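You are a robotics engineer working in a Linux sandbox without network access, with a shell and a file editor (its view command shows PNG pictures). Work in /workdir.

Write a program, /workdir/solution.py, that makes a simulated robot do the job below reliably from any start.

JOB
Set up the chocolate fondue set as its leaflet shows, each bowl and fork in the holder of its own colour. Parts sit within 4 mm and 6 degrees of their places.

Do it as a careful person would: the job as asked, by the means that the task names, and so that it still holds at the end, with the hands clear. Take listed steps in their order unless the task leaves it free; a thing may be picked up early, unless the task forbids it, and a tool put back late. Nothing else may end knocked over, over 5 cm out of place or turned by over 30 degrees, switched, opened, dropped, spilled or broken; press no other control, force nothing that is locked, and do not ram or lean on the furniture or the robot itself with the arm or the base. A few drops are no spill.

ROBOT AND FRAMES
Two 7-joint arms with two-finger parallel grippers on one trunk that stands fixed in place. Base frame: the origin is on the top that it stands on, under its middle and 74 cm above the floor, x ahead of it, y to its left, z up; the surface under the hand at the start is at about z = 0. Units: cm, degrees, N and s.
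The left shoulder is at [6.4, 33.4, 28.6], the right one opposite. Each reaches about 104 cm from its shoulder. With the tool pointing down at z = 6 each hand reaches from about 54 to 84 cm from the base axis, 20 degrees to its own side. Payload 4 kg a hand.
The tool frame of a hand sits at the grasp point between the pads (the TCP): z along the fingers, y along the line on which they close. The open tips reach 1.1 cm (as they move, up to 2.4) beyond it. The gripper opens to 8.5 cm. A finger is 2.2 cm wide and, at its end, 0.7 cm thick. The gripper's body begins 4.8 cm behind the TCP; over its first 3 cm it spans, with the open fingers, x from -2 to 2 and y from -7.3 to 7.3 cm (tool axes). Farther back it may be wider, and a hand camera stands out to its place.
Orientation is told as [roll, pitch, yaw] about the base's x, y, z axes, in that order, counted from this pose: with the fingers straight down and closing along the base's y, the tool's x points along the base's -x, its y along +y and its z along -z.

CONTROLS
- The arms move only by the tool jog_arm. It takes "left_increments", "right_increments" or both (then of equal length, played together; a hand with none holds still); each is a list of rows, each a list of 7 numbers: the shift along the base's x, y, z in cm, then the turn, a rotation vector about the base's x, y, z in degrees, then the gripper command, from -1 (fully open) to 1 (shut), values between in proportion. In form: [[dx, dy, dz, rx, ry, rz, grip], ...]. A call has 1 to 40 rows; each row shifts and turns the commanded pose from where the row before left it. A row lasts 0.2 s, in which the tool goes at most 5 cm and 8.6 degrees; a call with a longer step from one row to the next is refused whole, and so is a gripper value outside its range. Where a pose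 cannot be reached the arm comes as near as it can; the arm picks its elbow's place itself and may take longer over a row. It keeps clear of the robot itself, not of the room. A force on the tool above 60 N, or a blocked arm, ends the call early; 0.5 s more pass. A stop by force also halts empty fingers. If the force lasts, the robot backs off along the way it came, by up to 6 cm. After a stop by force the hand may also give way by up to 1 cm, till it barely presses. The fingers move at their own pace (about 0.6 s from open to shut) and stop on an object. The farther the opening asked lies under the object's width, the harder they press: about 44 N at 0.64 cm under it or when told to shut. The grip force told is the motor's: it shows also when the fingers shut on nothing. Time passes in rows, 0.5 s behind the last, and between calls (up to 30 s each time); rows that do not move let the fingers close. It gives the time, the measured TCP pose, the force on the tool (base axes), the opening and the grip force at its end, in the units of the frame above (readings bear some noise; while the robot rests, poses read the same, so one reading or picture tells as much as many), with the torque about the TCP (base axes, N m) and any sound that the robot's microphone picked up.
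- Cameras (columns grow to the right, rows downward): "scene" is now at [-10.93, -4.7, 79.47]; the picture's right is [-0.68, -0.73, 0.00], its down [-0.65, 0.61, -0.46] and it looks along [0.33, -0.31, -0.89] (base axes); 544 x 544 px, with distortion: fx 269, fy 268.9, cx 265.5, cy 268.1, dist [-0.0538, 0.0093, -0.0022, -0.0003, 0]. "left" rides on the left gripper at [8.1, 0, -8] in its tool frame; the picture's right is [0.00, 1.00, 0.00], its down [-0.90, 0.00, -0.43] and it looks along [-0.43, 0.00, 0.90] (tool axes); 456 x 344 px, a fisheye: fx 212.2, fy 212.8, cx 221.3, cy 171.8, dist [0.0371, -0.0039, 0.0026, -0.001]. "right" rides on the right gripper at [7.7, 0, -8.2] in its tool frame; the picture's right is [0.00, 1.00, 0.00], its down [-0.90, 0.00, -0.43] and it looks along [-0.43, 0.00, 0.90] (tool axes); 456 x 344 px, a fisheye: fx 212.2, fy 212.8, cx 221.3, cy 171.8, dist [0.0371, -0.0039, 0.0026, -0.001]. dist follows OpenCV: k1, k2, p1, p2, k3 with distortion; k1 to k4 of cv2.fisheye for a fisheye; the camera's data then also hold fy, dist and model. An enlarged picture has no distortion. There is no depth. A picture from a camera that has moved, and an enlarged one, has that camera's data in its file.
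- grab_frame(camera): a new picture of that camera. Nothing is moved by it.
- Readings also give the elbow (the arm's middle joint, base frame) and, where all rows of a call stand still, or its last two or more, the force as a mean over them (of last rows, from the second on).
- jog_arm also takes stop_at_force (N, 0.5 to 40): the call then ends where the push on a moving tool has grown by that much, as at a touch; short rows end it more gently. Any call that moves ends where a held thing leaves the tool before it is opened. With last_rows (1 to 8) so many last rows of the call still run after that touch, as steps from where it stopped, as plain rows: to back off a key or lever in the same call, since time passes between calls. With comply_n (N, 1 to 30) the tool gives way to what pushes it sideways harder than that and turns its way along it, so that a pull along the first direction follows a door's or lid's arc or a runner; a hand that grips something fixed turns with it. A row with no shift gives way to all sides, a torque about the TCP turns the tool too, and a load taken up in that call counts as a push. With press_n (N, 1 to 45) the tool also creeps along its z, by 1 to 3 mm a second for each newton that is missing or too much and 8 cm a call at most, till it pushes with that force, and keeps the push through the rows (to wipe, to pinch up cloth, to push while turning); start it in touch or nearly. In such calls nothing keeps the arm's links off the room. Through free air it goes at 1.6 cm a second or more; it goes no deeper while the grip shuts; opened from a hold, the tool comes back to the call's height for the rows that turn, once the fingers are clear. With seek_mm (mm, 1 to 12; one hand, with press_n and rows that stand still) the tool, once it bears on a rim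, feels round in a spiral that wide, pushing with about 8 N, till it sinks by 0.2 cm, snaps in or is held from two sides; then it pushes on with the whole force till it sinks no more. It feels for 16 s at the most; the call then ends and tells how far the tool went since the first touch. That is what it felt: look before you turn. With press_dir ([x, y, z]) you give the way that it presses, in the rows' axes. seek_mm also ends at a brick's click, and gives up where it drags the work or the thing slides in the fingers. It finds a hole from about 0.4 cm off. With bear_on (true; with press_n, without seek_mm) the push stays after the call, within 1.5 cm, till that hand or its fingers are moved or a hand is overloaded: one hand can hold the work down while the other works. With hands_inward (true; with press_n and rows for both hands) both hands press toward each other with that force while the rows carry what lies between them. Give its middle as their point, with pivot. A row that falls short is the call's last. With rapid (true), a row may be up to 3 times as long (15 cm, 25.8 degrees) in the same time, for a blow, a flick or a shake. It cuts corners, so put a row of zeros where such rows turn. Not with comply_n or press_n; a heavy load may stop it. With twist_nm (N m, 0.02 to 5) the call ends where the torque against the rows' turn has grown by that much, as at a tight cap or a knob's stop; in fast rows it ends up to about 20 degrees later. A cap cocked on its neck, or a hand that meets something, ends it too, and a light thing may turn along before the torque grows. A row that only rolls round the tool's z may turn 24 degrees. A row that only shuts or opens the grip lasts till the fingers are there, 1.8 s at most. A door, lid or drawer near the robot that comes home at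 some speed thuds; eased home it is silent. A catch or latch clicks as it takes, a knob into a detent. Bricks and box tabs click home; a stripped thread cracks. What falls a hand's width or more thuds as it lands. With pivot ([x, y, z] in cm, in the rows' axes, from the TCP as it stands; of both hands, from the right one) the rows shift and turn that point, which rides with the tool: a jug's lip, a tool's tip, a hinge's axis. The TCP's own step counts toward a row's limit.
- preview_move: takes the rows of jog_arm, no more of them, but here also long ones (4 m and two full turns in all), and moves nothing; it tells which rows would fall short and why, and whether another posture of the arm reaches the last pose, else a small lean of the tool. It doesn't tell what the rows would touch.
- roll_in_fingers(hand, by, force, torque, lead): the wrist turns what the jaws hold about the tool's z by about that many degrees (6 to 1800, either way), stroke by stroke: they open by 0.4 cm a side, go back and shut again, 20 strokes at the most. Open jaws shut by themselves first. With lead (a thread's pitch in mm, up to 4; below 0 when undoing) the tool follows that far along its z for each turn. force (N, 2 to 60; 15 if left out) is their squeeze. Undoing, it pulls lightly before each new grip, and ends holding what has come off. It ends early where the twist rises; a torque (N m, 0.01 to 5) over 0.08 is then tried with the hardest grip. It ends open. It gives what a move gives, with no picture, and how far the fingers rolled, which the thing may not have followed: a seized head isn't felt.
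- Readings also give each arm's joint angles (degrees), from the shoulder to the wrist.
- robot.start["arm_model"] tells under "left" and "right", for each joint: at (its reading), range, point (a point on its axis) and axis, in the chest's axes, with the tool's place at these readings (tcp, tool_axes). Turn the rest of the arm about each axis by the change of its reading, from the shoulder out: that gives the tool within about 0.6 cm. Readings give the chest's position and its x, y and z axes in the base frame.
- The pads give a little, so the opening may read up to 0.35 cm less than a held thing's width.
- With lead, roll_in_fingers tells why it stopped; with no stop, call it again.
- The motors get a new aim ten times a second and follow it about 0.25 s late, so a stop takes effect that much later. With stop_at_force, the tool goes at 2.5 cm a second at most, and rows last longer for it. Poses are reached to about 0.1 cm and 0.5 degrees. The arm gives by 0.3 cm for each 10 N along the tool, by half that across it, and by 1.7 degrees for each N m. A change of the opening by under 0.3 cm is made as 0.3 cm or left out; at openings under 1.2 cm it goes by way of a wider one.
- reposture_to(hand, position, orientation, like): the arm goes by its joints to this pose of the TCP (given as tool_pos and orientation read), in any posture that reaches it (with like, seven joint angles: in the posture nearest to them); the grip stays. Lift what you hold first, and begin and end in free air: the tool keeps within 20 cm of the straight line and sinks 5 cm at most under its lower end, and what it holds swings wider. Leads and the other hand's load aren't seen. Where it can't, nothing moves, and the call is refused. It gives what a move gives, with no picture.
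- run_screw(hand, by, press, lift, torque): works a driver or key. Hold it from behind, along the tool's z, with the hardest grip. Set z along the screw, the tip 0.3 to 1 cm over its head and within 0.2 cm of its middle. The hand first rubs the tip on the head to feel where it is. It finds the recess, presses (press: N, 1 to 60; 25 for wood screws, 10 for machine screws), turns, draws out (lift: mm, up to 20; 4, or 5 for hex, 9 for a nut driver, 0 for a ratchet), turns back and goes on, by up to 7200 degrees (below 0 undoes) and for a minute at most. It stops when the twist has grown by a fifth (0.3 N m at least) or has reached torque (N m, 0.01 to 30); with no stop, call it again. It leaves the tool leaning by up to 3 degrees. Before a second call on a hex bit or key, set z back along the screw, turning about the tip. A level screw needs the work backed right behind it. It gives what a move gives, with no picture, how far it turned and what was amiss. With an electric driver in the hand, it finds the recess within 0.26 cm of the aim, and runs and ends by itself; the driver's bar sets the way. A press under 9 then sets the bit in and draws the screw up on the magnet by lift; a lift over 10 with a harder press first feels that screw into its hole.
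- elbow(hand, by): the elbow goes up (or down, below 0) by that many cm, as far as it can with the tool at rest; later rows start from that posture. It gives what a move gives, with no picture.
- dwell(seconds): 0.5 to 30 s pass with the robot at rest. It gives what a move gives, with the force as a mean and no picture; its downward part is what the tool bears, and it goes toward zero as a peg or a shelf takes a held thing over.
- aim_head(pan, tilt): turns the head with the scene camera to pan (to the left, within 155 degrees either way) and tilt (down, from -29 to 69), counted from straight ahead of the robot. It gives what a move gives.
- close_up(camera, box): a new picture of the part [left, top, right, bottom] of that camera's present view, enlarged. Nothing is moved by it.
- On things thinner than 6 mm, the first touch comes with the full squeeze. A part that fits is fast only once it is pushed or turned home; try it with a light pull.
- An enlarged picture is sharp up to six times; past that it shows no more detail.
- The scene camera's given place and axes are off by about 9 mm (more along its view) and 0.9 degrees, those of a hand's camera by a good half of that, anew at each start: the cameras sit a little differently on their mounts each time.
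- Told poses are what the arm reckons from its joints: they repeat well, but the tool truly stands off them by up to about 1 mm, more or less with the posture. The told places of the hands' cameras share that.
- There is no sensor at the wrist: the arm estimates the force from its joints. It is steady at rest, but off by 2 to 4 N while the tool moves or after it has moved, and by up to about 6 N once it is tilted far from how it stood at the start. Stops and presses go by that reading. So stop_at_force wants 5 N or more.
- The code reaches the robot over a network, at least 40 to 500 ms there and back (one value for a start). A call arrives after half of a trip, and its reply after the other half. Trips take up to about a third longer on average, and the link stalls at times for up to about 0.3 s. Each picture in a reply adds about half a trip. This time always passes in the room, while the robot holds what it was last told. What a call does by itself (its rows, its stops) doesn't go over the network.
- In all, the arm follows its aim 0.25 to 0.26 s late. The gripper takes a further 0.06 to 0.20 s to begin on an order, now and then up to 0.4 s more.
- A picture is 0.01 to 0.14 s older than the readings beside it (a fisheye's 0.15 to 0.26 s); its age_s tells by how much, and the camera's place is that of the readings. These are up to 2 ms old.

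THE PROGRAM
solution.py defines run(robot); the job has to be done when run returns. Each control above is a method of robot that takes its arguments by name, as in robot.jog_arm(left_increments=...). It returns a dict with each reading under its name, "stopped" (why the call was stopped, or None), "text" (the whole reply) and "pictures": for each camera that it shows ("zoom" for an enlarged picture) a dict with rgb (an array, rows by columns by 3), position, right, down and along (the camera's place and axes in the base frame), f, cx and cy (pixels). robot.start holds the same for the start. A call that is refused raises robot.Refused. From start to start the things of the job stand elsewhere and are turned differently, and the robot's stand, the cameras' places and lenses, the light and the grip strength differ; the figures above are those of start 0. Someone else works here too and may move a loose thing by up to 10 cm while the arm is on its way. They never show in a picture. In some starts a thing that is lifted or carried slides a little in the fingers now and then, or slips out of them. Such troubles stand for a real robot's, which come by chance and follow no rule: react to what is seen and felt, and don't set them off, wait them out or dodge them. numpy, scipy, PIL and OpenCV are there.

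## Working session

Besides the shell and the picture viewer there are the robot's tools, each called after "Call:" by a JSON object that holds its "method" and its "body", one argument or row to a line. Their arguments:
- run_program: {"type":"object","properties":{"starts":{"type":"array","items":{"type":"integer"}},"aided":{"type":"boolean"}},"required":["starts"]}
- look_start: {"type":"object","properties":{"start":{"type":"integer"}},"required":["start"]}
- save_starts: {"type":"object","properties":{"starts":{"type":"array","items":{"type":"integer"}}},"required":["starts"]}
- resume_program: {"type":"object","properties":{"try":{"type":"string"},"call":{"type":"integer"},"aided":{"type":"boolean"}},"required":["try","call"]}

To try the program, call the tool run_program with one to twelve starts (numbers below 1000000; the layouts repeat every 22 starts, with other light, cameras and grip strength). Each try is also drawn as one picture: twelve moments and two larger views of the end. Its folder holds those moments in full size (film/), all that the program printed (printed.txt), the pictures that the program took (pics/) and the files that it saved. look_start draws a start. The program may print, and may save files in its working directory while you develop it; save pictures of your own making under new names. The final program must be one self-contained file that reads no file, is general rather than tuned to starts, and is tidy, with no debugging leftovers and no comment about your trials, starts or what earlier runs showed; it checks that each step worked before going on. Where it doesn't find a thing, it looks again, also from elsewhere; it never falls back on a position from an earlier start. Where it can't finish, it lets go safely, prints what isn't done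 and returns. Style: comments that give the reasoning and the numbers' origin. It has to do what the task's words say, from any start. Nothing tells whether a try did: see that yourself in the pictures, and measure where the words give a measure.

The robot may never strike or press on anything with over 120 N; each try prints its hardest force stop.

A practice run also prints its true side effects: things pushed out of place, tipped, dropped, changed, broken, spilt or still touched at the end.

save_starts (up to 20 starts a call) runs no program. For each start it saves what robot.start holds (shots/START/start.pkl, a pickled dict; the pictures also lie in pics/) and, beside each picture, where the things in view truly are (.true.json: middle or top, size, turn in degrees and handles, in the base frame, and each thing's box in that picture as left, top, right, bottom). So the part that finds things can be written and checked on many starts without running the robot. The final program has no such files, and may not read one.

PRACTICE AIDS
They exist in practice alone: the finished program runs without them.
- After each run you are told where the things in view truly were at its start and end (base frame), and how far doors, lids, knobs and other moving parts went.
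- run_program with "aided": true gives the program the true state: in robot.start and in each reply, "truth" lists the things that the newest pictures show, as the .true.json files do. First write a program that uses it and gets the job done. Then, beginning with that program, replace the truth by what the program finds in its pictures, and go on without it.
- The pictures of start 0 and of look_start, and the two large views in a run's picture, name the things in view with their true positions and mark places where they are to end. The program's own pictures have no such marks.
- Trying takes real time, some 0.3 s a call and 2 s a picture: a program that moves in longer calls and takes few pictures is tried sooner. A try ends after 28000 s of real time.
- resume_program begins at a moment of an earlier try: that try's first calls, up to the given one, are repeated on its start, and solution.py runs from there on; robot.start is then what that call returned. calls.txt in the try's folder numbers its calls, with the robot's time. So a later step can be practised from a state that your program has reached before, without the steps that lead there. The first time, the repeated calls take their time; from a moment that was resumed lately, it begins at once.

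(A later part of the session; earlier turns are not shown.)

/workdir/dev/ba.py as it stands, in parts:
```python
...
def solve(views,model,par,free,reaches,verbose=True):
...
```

View /tmp/a.png

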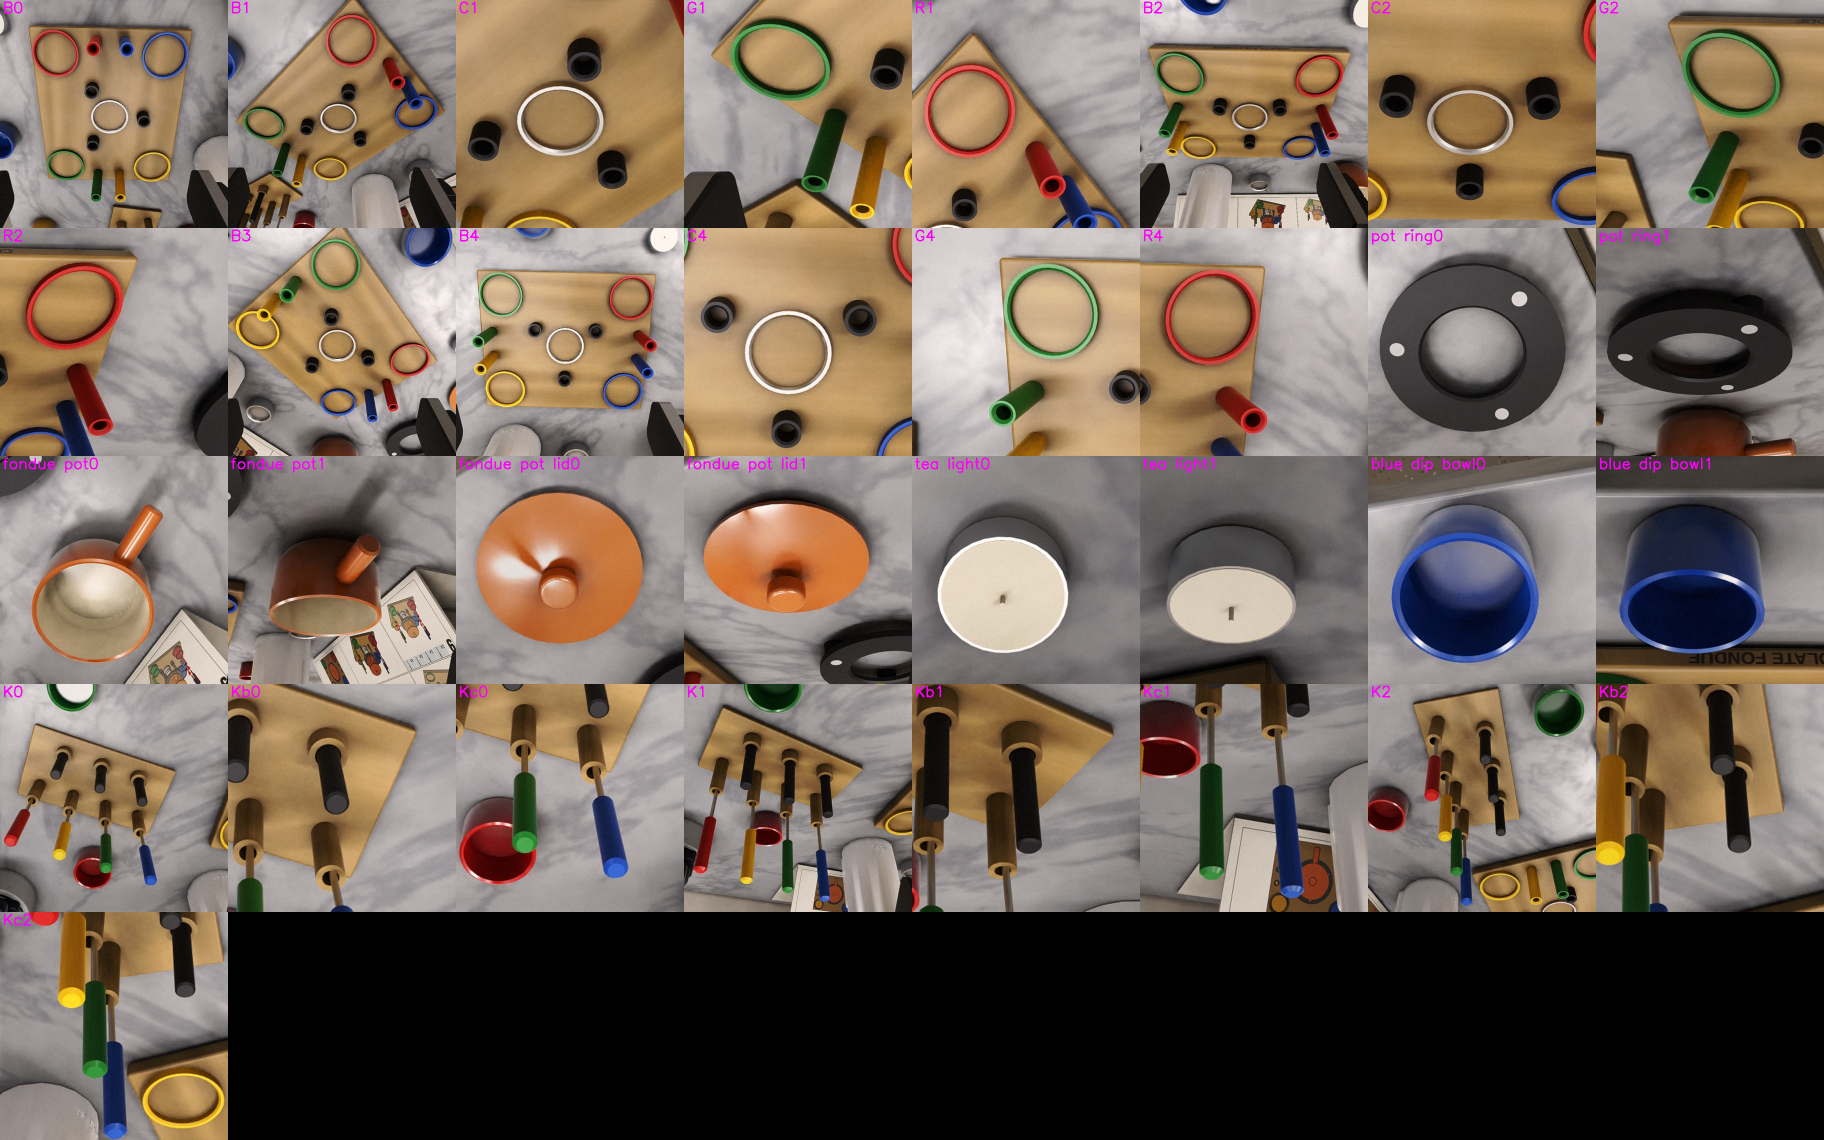

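```bash
mkdir -p /workdir/src; cd /workdir/src; cat > a_geometry.py <<'E'
"""Set up the chocolate fondue set in the order of its leaflet, with the right arm and its camera.

Every thing of the set is described by its circles and rods. That one description serves to find
the thing in pictures, to measure it on the table and in the hand, and to keep the hand clear of it.
Units are cm, degrees and N; sizes were measured on the set itself.
"""
from collections import namedtuple
from functools import lru_cache

import cv2
import numpy as np
from scipy.spatial.transform import Rotation

# ---------------------------------------------------------------------------------------- geometry

UP = np.array([0.0, 0.0, 1.0])


def turn(x=0.0, y=0.0, z=0.0):
    """The matrix of a rotation vector in degrees."""
    return cv2.Rodrigues(np.radians([x, y, z]))[0]


def turn_vector(R):
    return Rotation.from_matrix(R).as_rotvec(degrees=True)


def unit(v):
    return v / (np.linalg.norm(v, axis=-1, keepdims=True) + 1e-12)


def heading(v):
    return np.degrees(np.arctan2(v[1], v[0]))


def angle_between(a, b):
    return np.degrees(np.arccos(np.clip(unit(a) @ unit(b), -1, 1)))


def wrap(degrees):
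    return (degrees + 180) % 360 - 180


def swing(a, b):
    """The shortest turn that takes the direction a to b."""
    axis = np.cross(a, b)
    return turn(*unit(axis if axis.any() else np.roll(a, 1)) * angle_between(a, b))


def around(radius, z, count, x=0.0, y=0.0, first=0.0):
    t = np.radians(first + np.arange(count) * 360 / count)
    return np.c_[x + radius * np.cos(t), y + radius * np.sin(t), np.full(count, float(z))]


class Pose:
    """A place and a turn. pose @ x carries points, a solid or a pose into the outer frame."""

    def __init__(self, p=(0, 0, 0), R=np.eye(3)):
        self.p, self.R = np.array(p, float), R

    def __matmul__(self, other):
        if isinstance(other, Pose):
            return Pose(self @ other.p, self.R @ other.R)
        if isinstance(other, Solid):
            return other._replace(pose=self @ other.pose)
        return np.asarray(other, float) @ self.R.T + self.p

    def inverse(self):
        return Pose(-self.p @ self.R, self.R.T)

    def shifted(self, by):
        return Pose(self.p + by, self.R)

    def nudged(self, step, frame):
        """Shifted by step[:3] and turned by step[3:], along and about the axes of a frame."""
        return frame @ Pose(step[:3], turn(*step[3:6])) @ frame.inverse() @ self

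    @property
    def axis(self):
        return self.R[:, 2]


def spun(degrees):
    return Pose(R=turn(z=degrees))


class Solid(namedtuple('Solid', 'pose half is_round')):
    """A box, or a cylinder along its z, by its half sizes."""

    def distance(self, points):
        q = np.abs((points - self.pose.p) @ self.pose.R)
        if self.is_round:
            q[..., 0], q[..., 1] = np.hypot(q[..., 0], q[..., 1]), 0
        q -= self.half
        return np.linalg.norm(np.maximum(q, 0), axis=-1) + np.minimum(q.max(-1), 0)

    def hides(self, eye, points):
        """Whether the line of sight to each point runs through the solid."""
        start, ray = (eye - self.pose.p) @ self.pose.R, (points - eye) @ self.pose.R + 1e-9
        near, far = (-self.half - start) / ray, (self.half - start) / ray
        enter, leave = np.minimum(near, far).max(-1), np.maximum(near, far).min(-1)
        if self.is_round:
            a, b = (ray[..., :2] ** 2).sum(-1), ray[..., :2] @ start[:2]
            root = np.sqrt(np.maximum(b * b - a * (start[:2] @ start[:2] - self.half[0] ** 2), 0))
            enter, leave = np.maximum(enter, (-b - root) / a), np.minimum(leave, (root - b) / a)
        return (enter < leave) & (enter < 1) & (leave > 0)

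    def grown(self, by):
        return self._replace(half=self.half + by)

    def skin(self, spacing):
        """Points on the surface, about that far apart."""
        x, y, z = (np.linspace(-h, h, int(np.ceil(2 * h / spacing)) + 1) for h in self.half)
        if self.is_round:
            count = max(6, int(2 * np.pi * self.half[0] / spacing))
            rings = [around(self.half[0], height, count) for height in z]
            caps = [around(self.half[0] / 2, height, count // 2) for height in z[[0, -1]]]
            return self.pose @ np.vstack(rings + caps)
        grid = np.stack(np.meshgrid(x, y, z), -1).reshape(-1, 3)
        return self.pose @ grid[(np.abs(grid) > self.half - 1e-6).any(1)]


def drum(radius, low, high, x=0.0, y=0.0):
    return Solid(Pose((x, y, (low + high) / 2)), np.array([radius, radius, (high - low) / 2]), True)


def block(xs, ys, zs):
    span = np.array([xs, ys, zs], float)
    return Solid(Pose(span.mean(1)), np.abs(span[:, 1] - span[:, 0]) / 2, False)


def bar(a, b, half_x, half_y=None):
    """A rod from a to b; with two half sizes it is a flat link."""
    a, b = np.array(a, float), np.array(b, float)
    half = np.array([half_x, half_y or half_x, np.linalg.norm(b - a) / 2])
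    return Solid(Pose((a + b) / 2, swing(UP, b - a)), half, half_y is None)


E
cat > b_set.py <<'E'
# ------------------------------------------------------------------------------------ the fondue set

ALL, NEAR, FAR = 0, 1, -1    # the half of a circle that shows as an edge, seen from the camera
Circle = namedtuple('Circle', 'radius z side x y', defaults=(ALL, 0.0, 0.0))


class Shape:
    """A thing in its own frame: the origin is under its middle, z is up.

    solids: what it fills; circles and rods: what shows as edges; spots: (colour, points) pairs;
    landmarks: (x, y, shape) of round features to search for; symmetry: the least turn that
    leaves it the same, 0 if it is round.
    """

    def __init__(self, solids=(), circles=(), rods=(), spots=(), landmarks=None, symmetry=0):
        self.solids, self.circles, self.rods, self.spots = solids, circles, rods, spots
        self.landmarks, self.symmetry = landmarks or [(0, 0, self)], symmetry

    def outline(self, eye=None):
        """Edge points and their directions as seen from an eye; without one, whole circles only."""
        points, along = [np.zeros((0, 3))], [np.zeros((0, 3))]
        for c in self.circles:
            out = around(1, 0, 16 if eye is None else int(16 + 14 * c.radius))
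            ring = out * c.radius + (c.x, c.y, c.z)
            shown = np.full(len(out), c.side == ALL)
            if eye is not None:
                shown |= c.side * (unit(eye - ring) * out).sum(1) > 0.1
            points.append(ring[shown])
            along.append(np.cross(UP, out[shown]))
        for rod in self.rods if eye is not None else ():
            x, y, _ = rod.pose.inverse() @ eye
            radius, length = rod.half[0], rod.half[2]
            if np.hypot(x, y) > 1.5 * radius:
                heights = np.linspace(-length, length, int(3 + 6 * length))
                for side in np.array([1, -1]) * np.arccos(radius / np.hypot(x, y)):
                    t = np.arctan2(y, x) + side
                    line = radius * np.array([np.cos(t), np.sin(t), 0]) + np.outer(heights, UP)
                    points.append(rod.pose @ line)
                    along.append(np.tile(rod.pose.axis, (len(line), 1)))
        return np.vstack(points), np.vstack(along)


def column(low, high, x=0.0, y=0.0):
    return np.c_[np.full(5, x), np.full(5, y), np.linspace(low, high, 5)]


# The board's x points to its front edge, the one between the red and the green holder.
BOARD_TOP = 1.6
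BOWL_HOLDERS = {'blue': (-7.5, -9.5), 'red': (7.5, -9.5), 'yellow': (-7.5, 9.5), 'green': (7.5, 9.5)}
FORK_TUBES = {'blue': (-1.9, -11.2), 'red': (1.9, -11.2), 'yellow': (-1.9, 11.2), 'green': (1.9, 11.2)}
LEG_SOCKETS = around(5.2, 0, 3, first=60)[:, :2]

# The rack's x points from the row of forks to the row of legs. The forks lean back by 3 degrees.
RACK_TOP = 0.8
RACK_LEGS = [Pose((0, y, RACK_TOP)) for y in (-5, 0, 5)]
RACK_FORKS = {colour: Pose((-4.3, y, RACK_TOP), turn(y=-3))
              for colour, y in (('blue', -6.9), ('green', -2.3), ('yellow', 2.3), ('red', 6.9))}


def board_shape():
    solids = [block((-11, 11), (-13, 13), (0, BOARD_TOP - 0.05)), drum(2.85, BOARD_TOP, 2.1)]
    circles = [Circle(2.85, 2.1, FAR), Circle(2.85, BOARD_TOP, NEAR), Circle(2.45, BOARD_TOP, FAR),
               Circle(2.45, 1.95, NEAR)]
    rods, spots, landmarks = [], [], []
    for colour, (x, y) in BOWL_HOLDERS.items():
        solids.append(drum(3.15, BOARD_TOP, 2.2, x, y))
        circles += [Circle(3.15, 2.2, ALL, x, y), Circle(3.15, BOARD_TOP, NEAR, x, y),
                    Circle(2.75, BOARD_TOP, FAR, x, y)]
        spots.append((colour, around(2.95, 2.0, 12, x, y)))
        if colour != 'yellow':    # too like the wood to be searched for
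            rim = Shape(circles=[Circle(2.95, 2.0)], spots=[(colour, around(2.95, 2.0, 12))])
            landmarks.append((x, y, rim))
    for colour, (x, y) in FORK_TUBES.items():
        solids.append(drum(0.785, BOARD_TOP, 7.6, x, y))
        circles.append(Circle(0.785, 7.6, ALL, x, y))
        rods.append(drum(0.785, 2.0, 7.3, x, y))
        spots.append((colour, column(2.5, 7.0, x, y)))
    for x, y in LEG_SOCKETS:
        solids.append(drum(1.0, BOARD_TOP, 3.4, x, y))
        circles += [Circle(1.0, 3.4, FAR, x, y), Circle(1.0, BOARD_TOP, NEAR, x, y)]
        rods.append(drum(1.0, 1.9, 3.1, x, y))
    return Shape(solids, circles, rods, spots, landmarks, symmetry=360)


def bowl_shape(colour):
    return Shape([drum(2.7, 0, 3.2)], [Circle(2.7, 3.2), Circle(2.4, 3.2), Circle(2.7, 0.1, NEAR)],
                 [drum(2.7, 0.4, 2.9)], [(colour, around(2.5, 3.15, 12))])


def fork_shape(colour):
    return Shape([drum(0.6, 9.5, 15.5), drum(0.35, 0, 9.5)],
                 [Circle(0.6, 15.3, FAR), Circle(0.6, 9.6, NEAR)],
                 [drum(0.6, 9.9, 15.1), drum(0.2, 2.5, 8.7)], [(colour, column(10.2, 15.2))])


LEG = Shape([drum(0.6, 0, 7.5)], [Circle(0.6, 7.35, FAR), Circle(0.6, 0.15, NEAR)],
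            [drum(0.6, 0.4, 7.1)], [('black', column(2.2, 7.0))])
CUP = Shape([drum(2.4, 0, 2.1)], [Circle(2.4, 2.1), Circle(2.0, 2.1), Circle(2.4, 0.1, NEAR)],
            [drum(2.4, 0.4, 1.8)], [('plain', around(1.5, 2.0, 8))])
TEA_LIGHT = Shape([drum(1.9, 0, 1.55)], [Circle(1.9, 1.55), Circle(1.9, 0.05, NEAR)],
                  [drum(1.9, 0.3, 1.3)], [('cream', around(1.2, 1.5, 8))])
# The ring's sockets lie under its white dots.
RING = Shape([drum(6.4, 1.2, 1.8)] + [drum(1.1, 0, 1.2, x, y) for x, y in LEG_SOCKETS],
             [Circle(6.4, 1.8, FAR), Circle(6.4, 1.2, NEAR), Circle(3.5, 1.6, NEAR), Circle(3.5, 1.2, FAR)]
             + [Circle(0.5, 1.8, ALL, x, y) for x, y in LEG_SOCKETS],
             spots=[('black', around(5.0, 1.8, 6)), ('pale', around(5.2, 1.8, 3, first=60))],
             landmarks=[(0, 0, Shape(circles=[Circle(6.4, 1.5), Circle(3.5, 1.5)],
                                     spots=[('black', around(4.2, 1.8, 8))]))], symmetry=120)
# The pot's handle points along its x.
POT = Shape([drum(5.2, 2.0, 6.6), drum(4.2, 0, 2.0), bar((5.2, 0, 4.7), (9.9, 0, 4.7), 0.85)],
            [Circle(5.2, 6.6), Circle(4.8, 6.6)],
            [drum(5.2, 2.9, 6.2), bar((5.8, 0, 4.7), (9.5, 0, 4.7), 0.85)],
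            [('orange', around(5.0, 6.6, 12)), ('orange', np.linspace((6.5, 0, 4.7), (9.4, 0, 4.7), 6))],
            landmarks=[(0, 0, Shape(circles=[Circle(5.2, 6.6), Circle(4.8, 6.6)],
                                    spots=[('orange', around(5.0, 6.6, 12))]))], symmetry=360)
LID = Shape([drum(5.3, 0, 0.83), drum(3.0, 0.83, 1.5), drum(1.1, 1.5, 3.6)],
            [Circle(5.3, 0.83), Circle(1.1, 3.5, FAR)], [drum(1.1, 2.7, 3.3)],
            [('orange', np.vstack([around(4.3, 1.0, 8), around(2.5, 1.4, 4)]))])
BOARD = board_shape()
BOWLS = {colour: bowl_shape(colour) for colour in BOWL_HOLDERS}
FORKS = {colour: fork_shape(colour) for colour in FORK_TUBES}


def rack_shape(filled):
    """The rack; filled, its legs and forks count as part of it, which makes it easy to find."""
    solids = [block((-6.8, 2.5), (-9.5, 9.5), (0, RACK_TOP - 0.05))]
    solids += [drum(1.0, RACK_TOP, 2.0, *leg.p[:2]) for leg in RACK_LEGS]
    solids += [drum(0.8, RACK_TOP, 6.8, *fork.p[:2]) for fork in RACK_FORKS.values()]
    if not filled:
        return Shape(solids, symmetry=360)
    items = [(leg, LEG) for leg in RACK_LEGS] + [(RACK_FORKS[c], FORKS[c]) for c in FORKS]
    return Shape(solids + [pose @ solid for pose, shape in items for solid in shape.solids],
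                 rods=[pose @ shape.rods[0] for pose, shape in items],
                 spots=[(colour, pose @ points) for pose, shape in items for colour, points in shape.spots],
                 landmarks=[(*(RACK_FORKS[c] @ (12.7 * UP))[:2], Shape(spots=[(c, column(11, 16))]))
                            for c in FORKS], symmetry=360)


E
cat > c_vision.py <<'E'
# ------------------------------------------------------------------------------------------ seeing

# Hue, half width of the hue, least saturation; the grey table top counts as white.
HUES = {'red': (357, 14, 0.35), 'orange': (19, 12, 0.35), 'yellow': (42, 12, 0.55),
        'green': (130, 45, 0.25), 'blue': (222, 25, 0.3)}


def ramp(value, low, high):
    return np.clip((value - low) / (high - low), 0, 1)


class View:
    """One undistorted picture, the tool's pose at that time, and what of the robot was in the way."""

    def __init__(self, picture, tool, mount, screens):
        self.tool, self.camera, self.screens = tool, tool @ mount, screens
        self.f, self.centre = picture['f'], np.array([picture['cx'], picture['cy']])
        self.rgb = np.asarray(picture['rgb'], np.float32) / 255
        self.size = np.array(self.rgb.shape[1::-1])
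        # The root lifts edges between dark things to the level of those between bright ones.
        self.smooth = cv2.GaussianBlur(np.sqrt(self.rgb), (0, 0), 0.7)
        self.white, self.maps = np.full(3, 0.55, np.float32), {}

    def project(self, points, camera=None):
        camera = camera or self.camera
        local = (points - camera.p) @ camera.R
        return local[..., :2] / np.maximum(local[..., 2:], 1e-3) * self.f + self.centre

    def normals(self, points, along):
        x, y = np.moveaxis(unit(self.project(points + 0.01 * along) - self.project(points)), -1, 0)
        return np.stack([-y, x], -1)

    def shows(self, points, solids=()):
        pixels = self.project(points)
        shown = ((pixels > 4) & (pixels < self.size - 5)).all(-1)
        for solid in [*self.screens, *solids]:
            shown[shown] = ~solid.hides(self.camera.p, points[shown])
        return shown

    def outline(self, shape, pose, others):
        """The edge points of a shape that this picture should show, in the shape's frame."""
        eye = pose.inverse() @ self.camera.p
        points, along = shape.outline(eye)
        shown = self.shows(pose @ points, others)
        for solid in shape.solids:
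            shown &= ~solid.hides(eye, points) | (solid.distance(points) < 0.1)
        return points[shown], along[shown]

    def sample(self, image, pixels):
        x, y = np.moveaxis(np.clip(np.rint(pixels), 0, self.size - 1).astype(int), -1, 0)
        return image[y, x]

    def edge_strength(self, pixels, normals, blur):
        """Near 1 on an edge with that normal, near -1 on one across it, near 0 on plain or grain."""
        if blur not in self.maps:
            dx, dy = (cv2.Sobel(self.smooth, cv2.CV_32F, i, 1 - i, scale=1 / 8) for i in (1, 0))
            power = (dx * dx + dy * dy).sum(2, keepdims=True)
            doubled = np.dstack([(dx * dx - dy * dy).sum(2), (2 * dx * dy).sum(2)])
            self.maps[blur] = cv2.GaussianBlur(doubled / (power + 0.03 ** 2), (0, 0), blur)
        x, y = np.moveaxis(normals, -1, 0)
        field = self.sample(self.maps[blur], pixels)
        return field[..., 0] * (x * x - y * y) + field[..., 1] * 2 * x * y

    def colour(self, name, pixels):
        """From 0 to 1, how well each pixel has the colour."""
        if name not in self.maps:
            hue, saturation, value = cv2.split(cv2.cvtColor(self.rgb / self.white, cv2.COLOR_RGB2HSV))
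            if name in HUES:
                middle, width, least = HUES[name]
                match = ramp(np.abs(wrap(hue - middle)), width, width / 2) * ramp(saturation, least - 0.15, least + 0.1)
            elif name == 'black':
                match = ramp(value, 0.7, 0.5) * ramp(value * saturation, 0.2, 0.1)
            else:
                least = {'plain': 0.3, 'pale': 0.7, 'cream': 1.05}[name]
                match = ramp(value, least, least + 0.2) * ramp(saturation, 0.35, 0.25)
            self.maps[name] = match
        return self.sample(self.maps[name], pixels)

    def nearest_edges(self, points, along, reach):
        """For each point the clearest edge within reach pixels along its normal."""
        pixels, normals = self.project(points), self.normals(points, along)
        steps = np.arange(-reach - 1, reach + 1.01, 0.5)
        profile = 0
        for side in (-1, 0, 1):
            line = (pixels + side * normals[:, ::-1] * (1, -1))[:, None] + normals[:, None] * steps[:, None]
            profile += cv2.remap(self.smooth, line.astype(np.float32), None, cv2.INTER_CUBIC,
                                 borderMode=cv2.BORDER_REPLICATE) / 3
        slope = np.linalg.norm(profile[:, 2:] - profile[:, :-2], axis=2)
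        before, here, after = slope[:, :-2], slope[:, 1:-1], slope[:, 2:]
        steps = steps[2:-2]
        peak = (here >= after) & (here > before) & (here > 0.025)
        merit = np.where(peak, np.sqrt(here) * np.exp(-0.5 * (steps / (0.6 * reach)) ** 2), 0)
        best = np.arange(len(points)), merit.argmax(1)
        offset = steps[best[1]] + 0.25 * (before - after)[best] / ((before - 2 * here + after)[best] - 1e-9)
        return pixels + normals * offset[:, None], normals, merit[best] > 0


def fit(shape, pose, views, others, spread, frame=None, reaches=(6, 4, 2.5), mount_spread=None):
    """Move a shape till its outline lies on the pictures' edges.

    spread: how far it may be off, as three shifts and three turns in the frame's axes. With
    mount_spread the camera's seat on the hand is fitted too, and the views are set right.
    Returns the pose and the share of the outline that lies within a pixel of an edge.
    """
    frame = frame or Pose(pose.p)
    spread = np.r_[spread, mount_spread or ()]
    cameras = [view.camera for view in views]

    def placed(x):
        seat = Pose(x[6:9], turn(*x[9:])) if mount_spread else Pose()
        return pose.nudged(x, frame), [camera @ seat for camera in cameras]

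    def misses(x):
        now, eyes = placed(x)
        return np.concatenate([[]] + [((view.project(now @ points, eyes[i]) - found) * normals).sum(1)
                                      for i, view, points, found, normals in matches])

    x = np.zeros(len(spread))
    for reach in reaches:
        now, matches, count = placed(x)[0], [], 0
        for i, view in enumerate(views):
            points, along = view.outline(shape, now, others)
            if len(points):
                found, normals, good = view.nearest_edges(now @ points, along @ now.R.T, reach)
                matches.append((i, view, points[good], found[good], normals[good]))
                count += len(points)
        for _ in range(4):
            miss = misses(x)
            slopes = np.stack([(misses(x + 1e-3 * e) - miss) / 1e-3 for e in np.eye(len(x))], 1)
            # Cauchy weights shut out foreign edges. Neighbouring points err alike, so each counts
            # as if it were good to 1.5 pixels only.
            weighted = slopes.T / (1 + (miss / max(0.5, reach / 5)) ** 2) / 1.5 ** 2
            x = x - np.linalg.solve(weighted @ slopes + np.diag(spread ** -2.0), weighted @ miss + x / spread ** 2)
        for view, camera in zip(views, placed(x)[1]):
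            view.camera = camera
    return placed(x)[0], (np.abs(misses(x)) < 1).sum() / max(count, 30)


def colour_match(shape, poses, views, others):
    """For each pose, from 0 to 1, how well the shape's spots have their colours."""
    shares = []
    for colour, spots in shape.spots:
        points = np.array([pose @ spots for pose in poses])
        total, count = 0, 0
        for view in views:
            shown = view.shows(points, others)
            total += (view.colour(colour, view.project(points)) * shown).sum(1)
            count += shown.sum(1)
        shares.append(total / np.maximum(count, 2))
    return np.mean(shares, 0)


def best_edge_match(shape, poses, views, others, tolerance):
    """Of poses near the first, the one whose outline runs along most edges within a tolerance."""
    total = np.zeros(len(poses))
    turns, places = np.array([pose.R for pose in poses]), np.array([pose.p for pose in poses])
    for view in views:
        points, along = view.outline(shape, poses[0], others)
        keep = slice(None, None, 1 + len(points) // 150)
        points, along = (v[keep] @ turns.transpose(0, 2, 1) for v in (points, along))
        points += places[:, None]
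        if points.size:
            blur = np.ceil(0.5 * tolerance * view.f / np.linalg.norm(points[0].mean(0) - view.camera.p))
            total += view.edge_strength(view.project(points), view.normals(points, along), blur).sum(1)
    return poses[total.argmax()]


def grid(*axes):
    """All combinations of the axes' values, the smallest first."""
    steps = np.stack(np.meshgrid(*axes, indexing='ij'), -1).reshape(-1, len(axes))
    return steps[np.argsort(np.abs(steps).sum(1), kind='stable')]


def span(half, step):
    return np.arange(-round(half / step), round(half / step) + 1) * step


def landmark_places(mark, places, views, others, count):
    """The few best of many places for a round feature that stands upright."""
    rim, along = mark.outline()
    colour, spots = mark.spots[0]
    scores, seen = [], []
    for view in views:
        shown = view.shows(places + spots.mean(0), others)
        score = np.zeros(len(places))
        score[shown] = view.colour(colour, view.project(places[shown, None] + spots)).mean(1)
        likely = score > 0.15
        if len(rim):
            points = places[likely, None] + rim
            edges = view.edge_strength(view.project(points), view.normals(points, along), 1.5)
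            score[likely] *= np.maximum(edges.mean(1), 0)
        scores.append(score * likely)
        seen.append(shown)
    score = np.sum(scores, 0) / (np.sum(seen, 0) + 1)    # one picture alone proves little
    best = []
    while len(best) < count and score.max() > 0:
        best.append(places[score.argmax()])
        score[np.linalg.norm(places - best[-1], axis=1) < 1.5] = 0
    return best


ON_TABLE = (1.0, 1.0, 0.1, 0.05, 0.05, 5.0)    # the arm tells its height to 0.1 cm


def search(shape, places, views, others):
    """Candidates (merit, pose) for an upright thing, the best first."""
    found = []
    for x, y, mark in shape.landmarks:
        for place in landmark_places(mark, places, views, others, 2 if len(shape.landmarks) > 1 else 5):
            poses = [Pose(place) @ spun(a) @ Pose((-x, -y, 0)) for a in np.arange(0, shape.symmetry or 1, 2.0)]
            matches = colour_match(shape, poses, views, others)
            pose = poses[matches.argmax()]
            if matches.max() > 0.2:
                steps = grid(span(0.6, 0.15), span(0.6, 0.15), [0])
                pose = best_edge_match(shape, [pose.shifted(s) for s in steps], views, others, 0.2)
                pose, edges = fit(shape, pose, views, others, ON_TABLE, reaches=(4, 2.5))
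                found.append((edges * colour_match(shape, [pose], views, others)[0], pose))
    return sorted(found, key=lambda candidate: -candidate[0])


E
cat > d_hand.py <<'E'
# ------------------------------------------------------------------------------- the arm and its hand

FULL_OPENING = 8.5
FINGERS_DOWN = np.diag([-1.0, 1.0, -1.0])
UPPER_ARM, FOREARM, HAND_LENGTH = 42.1, 31.4, 31.0    # from the arm model: joint to joint to TCP


def fingertip(opening):
    """How far the tips reach past the TCP: they swing on links of 5.75 cm, from 1.1 to 2.45."""
    return np.sqrt(5.75 ** 2 - (opening / 2 - 0.55) ** 2) - 3.3


def finger_solids(opening):
    """Pad, backing and links of both fingers, in the tool's frame."""
    h, tip = opening / 2, fingertip(opening)
    knuckle_y, knuckle_z = (np.interp(opening, (0, 2.1, 5.5, 8.5), v)
                            for v in ((5.0, 5.5, 6.0, 6.1), (-5.7, -6.3, -7.3, -8.2)))
    solids = []
    for s in (1, -1):
        solids += [block((-1.1, 1.1), (s * h, s * (h + 0.7)), (tip - 3.75, tip)),
                   block((-0.9, 0.9), (s * (h + 0.7), s * (h + 1.35)), (tip - 4.3, tip - 0.6)),
                   bar((0, s * (h + 1.0), tip - 4.1), (0, s * (h + 2.8), tip - 5.1), 1.4, 0.7),
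                   bar((0, s * (h + 2.4), tip - 4.9), (0, s * knuckle_y, knuckle_z), 1.4, 0.7),
                   bar((0, s * (h + 0.7), tip - 4.4), (0, s * 1.3, -7.5), 1.95, 0.6)]
    return solids


HAND_BODY = [block((-2, 2), (-2.5, 2.5), (-8, -4.8)), block((-2, 2), (-6.3, 6.3), (-10.5, -7.5)),
             drum(3.9, -17, -8.5), drum(4.7, -HAND_LENGTH - 4, -17),
             block((-5.1, -2.8), (-1.6, 1.6), (-11.5, -7.9)),
             block((3.7, 9.7), (-1.5, 1.5), (-12, -7.7)),      # the camera on its stalk
             block((3.5, 7.8), (-4.5, 4.5), (-16.3, -13))]


@lru_cache(maxsize=None)
def hand_points(opening):
    return np.vstack([s.skin(1.1) for s in finger_solids(opening)] + [s.skin(2.0) for s in HAND_BODY])


def fixed_solids(shoulder):
    """The arm's own column and shoulder, and the mast of the scene camera."""
    x, y, z = shoulder
    return [drum(4.7, 0, z - 8, x, y), drum(6.0, z - 8, z + 6, x, y),
            drum(5.2, 0, 6), block((-5, 7.5), (-4, 4), (3, 12)), bar((3, 0, 8), (-9, 0, 78), 4.0)]


def camera_pose(picture):
    u, _, v = np.linalg.svd(np.array([picture['right'], picture['down'], picture['along']], float).T)
    return Pose(picture['position'], u @ v)


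def tool_pose(readings, hand='right'):
    R = Rotation.from_euler('xyz', readings[hand + '_orientation'], degrees=True).as_matrix()
    return Pose(readings[hand + '_tool_pos'], R @ FINGERS_DOWN)


E
cd /workdir; cat > dev/lib.py <<'E'
"dev: load the sources as one namespace"
import glob,types,sys,pickle,json,time
sol=types.ModuleType('sol')
exec(compile(''.join(open(f).read() for f in sorted(glob.glob('/workdir/src/[a-z]_*.py'))),'sol','exec'),sol.__dict__)
globals().update({k:v for k,v in sol.__dict__.items() if not k.startswith('__')})
np.set_printoptions(precision=2,suppress=True,linewidth=170)
def overlay(view,items,size=456,gamma=0.8,others=()):
    k=size/view.size[0]
    im=cv2.resize((255*view.rgb[...,::-1]**gamma).astype(np.uint8),(size,size),interpolation=cv2.INTER_CUBIC)
    for it in items:
        shape,pose=it[:2]; col=it[2] if len(it)>2 else (255,0,255)
        P,_=view.outline(shape,pose,others)
        for u in view.project(pose@P): cv2.circle(im,tuple(int(v) for v in np.round(((u+.5)*k-.5)*16)),11,col,-1,cv2.LINE_AA,4)
    return im
def mosaic(ims,cols,out='/tmp/a.png'):
    ims=list(ims)
    while len(ims)%cols: ims.append(ims[0]*0)
    cv2.imwrite(out,np.vstack([np.hstack(ims[i:i+cols]) for i in range(0,len(ims),cols)]))
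def truth_pose(t):
    n=t['name']; c=np.array(t['centre'],float); yaw=t['yaw']
    p=np.r_[c[:2],t['foot_top_z'][0]]
    if n=='fondue pot': return Pose(p,turn(z=yaw-90))@Pose((-2.35,0,0))
    return Pose(p,turn(z=yaw-90))
E
cat > /tmp/t1.py <<'E'
import sys;sys.path.insert(0,'/workdir/dev')
from lib import *
def load(s):
    o=pickle.load(open(f'runs/009_start{s}/out.pkl','rb')); st=o['start']
    mount=tool_pose(st).inverse()@camera_pose(st['pictures']['right'])
    sh=np.array([6,-33,28.6]); views=[]; T={}
    for t in st['truth']: T[(t['name'],tuple(t['centre']))]=t
    for k in (-65,-32,0,32,65,10):
        pic=o['z%d'%k]['pictures']['zoom']; tool=camera_pose(pic)@mount.inverse()
        views.append(View(pic,tool,mount,[tool@x.grown(0.3) for x in finger_solids(8.5)]+fixed_solids(sh)))
        for t in o['z%d'%k]['truth']+o['f%d'%k]['truth']: T[(t['name'],tuple(t['centre']))]=t
    pts=grid(np.arange(5,45,2.),np.arange(-75,0,2.),[0])
    white=np.median(np.vstack([v.sample(v.rgb,v.project(pts))[v.shows(pts)] for v in views]),0)
    for v in views: v.white=white
    return o,views,list(T.values()),mount,white
if __name__=='__main__':
  for s in (0,2,4,5,7,11,14,15,16,17):
    o,views,T,mount,white=load(s)
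    places=grid(np.arange(10,42,.4),np.arange(-70,-10,.4),[0])
    t0=time.time()
    c=search(BOARD,places,views,[])
    tb=truth_pose([t for t in T if t['name']=='fondue board'][0])
    print(s,mount.p,white,[(round(m,2),p.p[:2],round(heading(p.R[:,0]))) for m,p in c[:3]],tb.p,heading(tb.R[:,0]),time.time()-t0)
    c0=views[0].camera
    p,e=fit(BOARD,c[0][1],views,[],(3,3,.01,.01,.01,5),reaches=(10,8,6,4,3,2),mount_spread=(.7,.7,.7,.7,.7,.7))
    d=c0.inverse()@views[0].camera
    print('   ',p.p-tb.p,round(heading(p.R[:,0]),2),round(e,2),d.p,turn_vector(d.R),time.time()-t0)
E
python3 /tmp/t1.py
```

```text
0 [ 7.67 -0.03 -8.11] [0.57 0.49 0.38] [(np.float64(0.48), array([ 23.91, -40.53]), 4), (np.float64(0.48), array([ 23.91, -40.53]), 4), (np.float64(0.48), array([ 23.92, -40.54]), 4)] [ 23.8 -40.6   0. ] 3.0000000000000004 2.368837594985962
    [ 0.09 -0.05 -0.26] 3.38 0.79 [ 0.53  0.22 -0.63] [ 0.03 -0.59 -0.27] 2.777405023574829
2 [ 7.67  0.02 -8.1 ] [0.57 0.5  0.44] [(np.float64(0.59), array([ 28.48, -51.54]), 0), (np.float64(0.58), array([ 28.49, -51.51]), 0), (np.float64(0.55), array([ 28.46, -51.48]), -1)] [ 28.6 -51.5   0. ] 0.0 1.9394049644470215
    [0.38 0.42 0.05] 0.93 0.85 [-0.7   0.16 -0.59] [ 0.08  0.28 -1.45] 2.335644245147705
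4 [ 7.69  0.03 -8.15] [0.64 0.55 0.44] [(np.float64(0.52), array([ 24.88, -31.76]), 0), (np.float64(0.52), array([ 24.88, -31.75]), 0), (np.float64(0.5), array([ 24.92, -31.73]), 0)] [ 25.  -31.5   0. ] 0.0 2.149610757827759
    [ 0.11  0.05 -0.1 ] 0.19 0.81 [-0.36  0.04 -0.71] [ 0.22  0.07 -0.53] 2.5535130500793457
5 [ 7.7 -0.  -8.1] [0.49 0.4  0.31] [(np.float64(0.52), array([ 25.01, -31.55]), 0), (np.float64(0.52), array([ 25.01, -31.52]), 0), (np.float64(0.48), array([ 25.05, -31.57]), -1)] [ 25.  -31.5   0. ] 0.0 2.332651138305664
    [ 0.04  0.06 -0.04] 0.2 0.76 [-0.46 -0.1  -0.19] [-0.08  0.48 -0.31] 2.7581400871276855
7 [ 7.67 -0.01 -8.12] [0.64 0.6  0.5 ] [(np.float64(0.52), array([ 24.96, -46.37]), 0), (np.float64(0.52), array([ 24.96, -46.35]), 0), (np.float64(0.52), array([ 24.98, -46.38]), 0)] [ 25.  -46.5   0. ] 0.0 1.9909920692443848
    [ 0.22  0.21 -0.25] 0.8 0.84 [-0.45  0.15 -0.8 ] [-0.01  0.29 -0.88] 2.4227824211120605
11 [ 7.78  0.02 -8.03] [0.54 0.48 0.42] [(np.float64(0.25), array([ 28.67, -39.28]), -80), (np.float64(0.24), array([ 28.22, -39.45]), -81), (np.float64(0.24), array([ 28.87, -39.46]), -82)] [ 28.3 -40.3   0. ] -80.0 2.4868111610412598
    [-0.01  0.1  -0.35] -80.08 0.89 [ 0.33  0.39 -0.69] [-0.44  0.4  -0.37] 2.935014486312866
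14 [ 7.7   0.01 -8.1 ] [0.57 0.49 0.4 ] [(np.float64(0.65), array([ 23.59, -46.18]), 0), (np.float64(0.63), array([ 23.61, -46.21]), 0), (np.float64(0.63), array([ 23.62, -46.21]), 0)] [ 23.5 -46.3   0. ] 0.0 2.2135844230651855
    [0.18 0.22 0.18] 0.89 0.89 [-0.51  0.28 -0.07] [ 0.21  0.46 -0.84] 2.645321846008301
15 [ 7.73  0.04 -8.08] [0.48 0.44 0.38] [(np.float64(0.49), array([ 29.53, -41.95]), 81), (np.float64(0.47), array([ 29.52, -41.91]), 81), (np.float64(0.46), array([ 29.57, -41.9 ]), 81)] [ 29.8 -42.1   0. ] 81.0 2.2489285469055176
    [-0.07  0.06  0.29] 81.1 0.87 [ 0.3  -0.04  0.07] [ 0.16 -0.17 -0.66] 2.6922457218170166
16 [ 7.71 -0.01 -8.1 ] [0.65 0.55 0.43] [(np.float64(0.48), array([ 25.61, -40.04]), 0), (np.float64(0.47), array([ 25.61, -40.02]), 0), (np.float64(0.47), array([ 25.6 , -40.04]), 0)] [ 25.3 -40.1   0. ] -1.0 2.5422744750976562
    [-0.02  0.23 -0.29] 0.11 0.83 [-0.19  0.13  0.19] [-0.5   0.   -0.98] 2.9665915966033936
17 [ 7.71  0.   -8.1 ] [0.62 0.54 0.41] [(np.float64(0.38), array([ 25.49, -50.9 ]), 0), (np.float64(0.38), array([ 25.46, -50.9 ]), 0), (np.float64(0.36), array([ 25.44, -50.87]), 1)] [ 25.  -51.5   0. ] 0.0 2.365459442138672
    [ 0.26  0.19 -0.11] 0.97 0.84 [ 0.25 -0.06  0.2 ] [-0.68  0.3  -0.77] 2.7865378856658936
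```

```bash
cd /workdir; cat > /tmp/t2.py <<'E'
import sys;sys.path.insert(0,'/workdir/dev')
from lib import *
np.set_printoptions(precision=3)
for s in (0,11,15):
    o=pickle.load(open(f'runs/009_start{s}/out.pkl','rb')); st=o['start']
    m0=tool_pose(st).inverse()@camera_pose(st['pictures']['right']); print(s,m0.p,turn_vector(m0.R))
    for k in (-65,-32,0,32,65,10):
        a=[tool_pose(o['pose%d'%k]).inverse()@camera_pose(p) for p in (o['f%d'%k]['pictures']['right'],o['z%d'%k]['pictures']['zoom'])]
        print('  ',*[np.r_[m.p,turn_vector(m0.R.T@m.R)] for m in a])
print(st['arm_model']['right'])
print([k for k in st])
E
python3 /tmp/t2.py
```

```text
0 [ 7.67 -0.03 -8.11] [-20.024 -19.954  88.414]
   [ 7.614  0.006 -8.083  0.03   0.002  0.05 ] [ 7.595 -0.025 -8.093  0.077  0.05   0.13 ]
   [ 7.724 -0.003 -8.097 -0.067 -0.01  -0.061] [ 7.724 -0.003 -8.107 -0.061 -0.01  -0.055]
   [ 7.72   0.082 -8.11  -0.072 -0.201 -0.069] [ 7.64   0.042 -8.08  -0.069 -0.024 -0.041]
   [ 7.673 -0.012 -8.124  0.041 -0.096 -0.085] [ 7.677  0.038 -8.123  0.072 -0.185 -0.081]
   [ 7.692  0.064 -8.061 -0.012 -0.166  0.003] [ 7.669  0.087 -8.001 -0.056 -0.039 -0.013]
   [ 7.69   0.009 -8.115  0.003 -0.086 -0.035] [ 7.694  0.009 -8.105 -0.006 -0.103 -0.036]
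11 [ 7.78  0.02 -8.03] [-19.961 -19.808  88.344]
   [ 7.727 -0.035 -8.113 -0.088  0.004  0.177] [ 7.716 -0.084 -8.163 -0.056  0.046  0.209]
   [ 7.782 -0.02  -8.08  -0.256 -0.077  0.058] [ 7.777 -0.028 -8.09  -0.248 -0.075  0.053]
   [ 7.79   0.085 -7.99  -0.277 -0.251  0.029] [ 7.77   0.135 -8.02  -0.262 -0.337  0.088]
   [ 7.783 -0.007 -8.091 -0.167 -0.284  0.045] [ 7.779 -0.021 -8.081 -0.163 -0.302  0.035]
   [ 7.794 -0.035 -8.063 -0.192 -0.17  -0.042] [ 7.799 -0.048 -8.053 -0.191 -0.162 -0.049]
   [ 7.778 -0.02  -8.054 -0.269 -0.098 -0.042] [ 7.782 -0.009 -8.066 -0.262 -0.11  -0.037]
15 [ 7.726  0.036 -8.083] [-19.956 -20.07   88.457]
   [ 7.687 -0.037 -8.117  0.111  0.037  0.074] [ 7.678 -0.019 -8.107  0.181  0.084  0.099]
   [ 7.67  -0.017 -8.164  0.139  0.047 -0.126] [ 7.664  0.01  -8.164  0.158 -0.024 -0.123]
   [ 7.714  0.055 -8.087  0.034 -0.002 -0.006] [ 7.644  0.064 -8.117 -0.017  0.096  0.068]
   [ 7.699 -0.022 -8.07  -0.02   0.143  0.03 ] [ 7.699 -0.022 -8.07  -0.025  0.142  0.03 ]
   [ 7.688  0.005 -8.117  0.002  0.01  -0.077] [ 7.678  0.054 -8.127  0.04  -0.07  -0.041]
   [ 7.707 -0.029 -8.086  0.004  0.025  0.014] [ 7.707 -0.029 -8.086  0.005  0.02   0.009]
{'at': [13.56, 11.64, 46.68, 98.52, -8.86, 73.54, -145.06], 'range': [[-175.0, 175.0], [-126.0, 126.0], [-175.0, 175.0], [2.0, 145.0], [-175.0, 175.0], [-117.0, 117.0], [-175.0, 175.0]], 'point': [[6.0, -33.0, -12.83], [6.13, -33.52, 0.0], [10.4, -33.15, 20.61], [14.87, -31.62, 41.12], [31.58, -42.57, 35.15], [39.91, -48.39, 32.16], [39.95, -48.37, 15.41]], 'axis': [[0.0, 0.0, 1.0], [-0.2344, 0.9721, 0.0], [-0.1962, -0.0473, -0.9794], [0.5319, 0.834, -0.1468], [-0.7856, 0.5507, 0.2821], [0.5742, 0.8187, 0.0009], [-0.0015, 0.0, 1.0]], 'slides': [False, False, False, False, False, False, False], 'tcp':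 [39.97, -48.37, 1.21], 'tool_axes': [[-1.0, 0.0018, -0.0015], [0.0018, 1.0, 0.0], [0.0015, 0.0, -1.0]]}
['stopped', 'text', 't', 'left_tool_pos', 'left_orientation', 'left_wrist_force', 'left_moment', 'left_grip_width', 'left_finger_force', 'left_joint angles', 'left_elbow', 'right_tool_pos', 'right_orientation', 'right_wrist_force', 'right_moment', 'right_grip_width', 'right_finger_force', 'right_joint angles', 'right_elbow', 'chest position', 'chest axes', 'head pan, tilt', 'truth', 'pictures', 'arm_model']
```

```bash
cd /workdir; cat > /tmp/t3.py <<'E'
import sys;sys.path.insert(0,'/workdir/dev')
from lib import *
np.set_printoptions(precision=3)
o=pickle.load(open('runs/007_start1/out.pkl','rb'))
mount=Pose((7.7,0,-8.1),turn(-19.97,-19.97,88.42))
def V(n):
    pic=o[n]['pictures']['zoom']; tool=camera_pose(pic)@mount.inverse()
    return View(pic,tool,mount@Pose((0.773,-0.425,0.841),turn(0.086,0.112,0.166)),[tool@x.grown(0.3) for x in finger_solids(8.5)])
names=['B0','B1','C1','G1','R1','B2','C2','G2','R2','B3','B4','C4','G4','R4']
views=[V(n) for n in names]
b,e=fit(BOARD,Pose((25.7,-42.1,0),turn(z=-1)),views,[],(1,1,.01,.01,.01,2),reaches=(10,6,4,3,2),mount_spread=(.3,)*6); print(b.p,e)
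for n,v in zip(names,views):
    f=o['f'+n[1]]['pictures']['right']; d=camera_pose(f).inverse()@camera_pose(o[n]['pictures']['zoom'])
    p,e=fit(BOARD,b,[v],[],(1,1,.2,.2,.2,.2),reaches=(4,3,2))
    c=v.camera; uv=v.project(b@np.array([0,0,1.6]))-v.project(p@np.array([0,0,1.6]))
    print(n,'told vs frame',d.p,turn_vector(d.R),' board',p.p-b.p,turn_vector(p.R@b.R.T),round(e,2),round(v.f))
mosaic([overlay(v,[(BOARD,b)]) for v in views[:12]],4)
E
python3 /tmp/t3.py
```

```text
[ 25.63  -42.114  -0.005] 0.8791735289714029
B0 told vs frame [-0.    -0.004  0.009] [0.    0.005 0.001]  board [ 0.007 -0.015 -0.041] [-0.047  0.023  0.004] 0.96 452
B1 told vs frame [-0.028  0.035 -0.024] [ 0.016  0.046 -0.056]  board [-0.11   0.045  0.06 ] [-0.012  0.118  0.099] 0.96 418
C1 told vs frame [-0.036  0.046 -0.028] [ 0.031  0.048 -0.056]  board [-0.005  0.026 -0.004] [-0.015 -0.     0.013] 0.91 999
G1 told vs frame [-0.036  0.046 -0.028] [ 0.041  0.042 -0.049]  board [-0.012  0.035 -0.047] [ 0.02   0.042 -0.01 ] 1.0 1035
R1 told vs frame [-0.028  0.041 -0.032] [ 0.043  0.033 -0.038]  board [-0.02   0.007 -0.006] [-0.001  0.06  -0.008] 0.95 746
B2 told vs frame [ 0.     0.014 -0.001] [-0.004  0.     0.   ]  board [0.012 0.014 0.014] [0.03  0.052 0.006] 0.97 384
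C2 told vs frame [ 0.     0.014 -0.001] [-0.004 -0.003  0.   ]  board [ 0.014 -0.002  0.009] [-0.002  0.014  0.012] 0.89 935
G2 told vs frame [ 0.     0.014 -0.001] [-0.008 -0.007  0.003]  board [ 0.019 -0.008  0.024] [0.026 0.033 0.026] 0.96 775
R2 told vs frame [ 0.     0.014 -0.001] [-0.012 -0.007  0.003]  board [ 0.02  -0.004  0.028] [-0.018  0.035  0.007] 0.99 780
B3 told vs frame [ 0.022 -0.009  0.006] [-0.012 -0.066  0.032]  board [-0.004  0.024 -0.054] [ 0.073  0.131 -0.089] 0.96 452
B4 told vs frame [0. 0. 0.] [-0.006  0.001 -0.006]  board [-0.003  0.003 -0.05 ] [0.065 0.052 0.037] 0.94 483
C4 told vs frame [0. 0. 0.] [-0.006  0.001 -0.006]  board [-0.01  -0.016  0.007] [0.012 0.017 0.033] 0.91 1123
G4 told vs frame [ 0.    -0.003  0.01 ] [-0.007 -0.002 -0.006]  board [-0.004 -0.008 -0.012] [0.069 0.019 0.06 ] 0.99 1039
R4 told vs frame [ 0.    -0.003  0.01 ] [-0.007 -0.002 -0.006]  board [-0.005 -0.005 -0.031] [-0.034  0.063 -0.011] 0.98 1039
```

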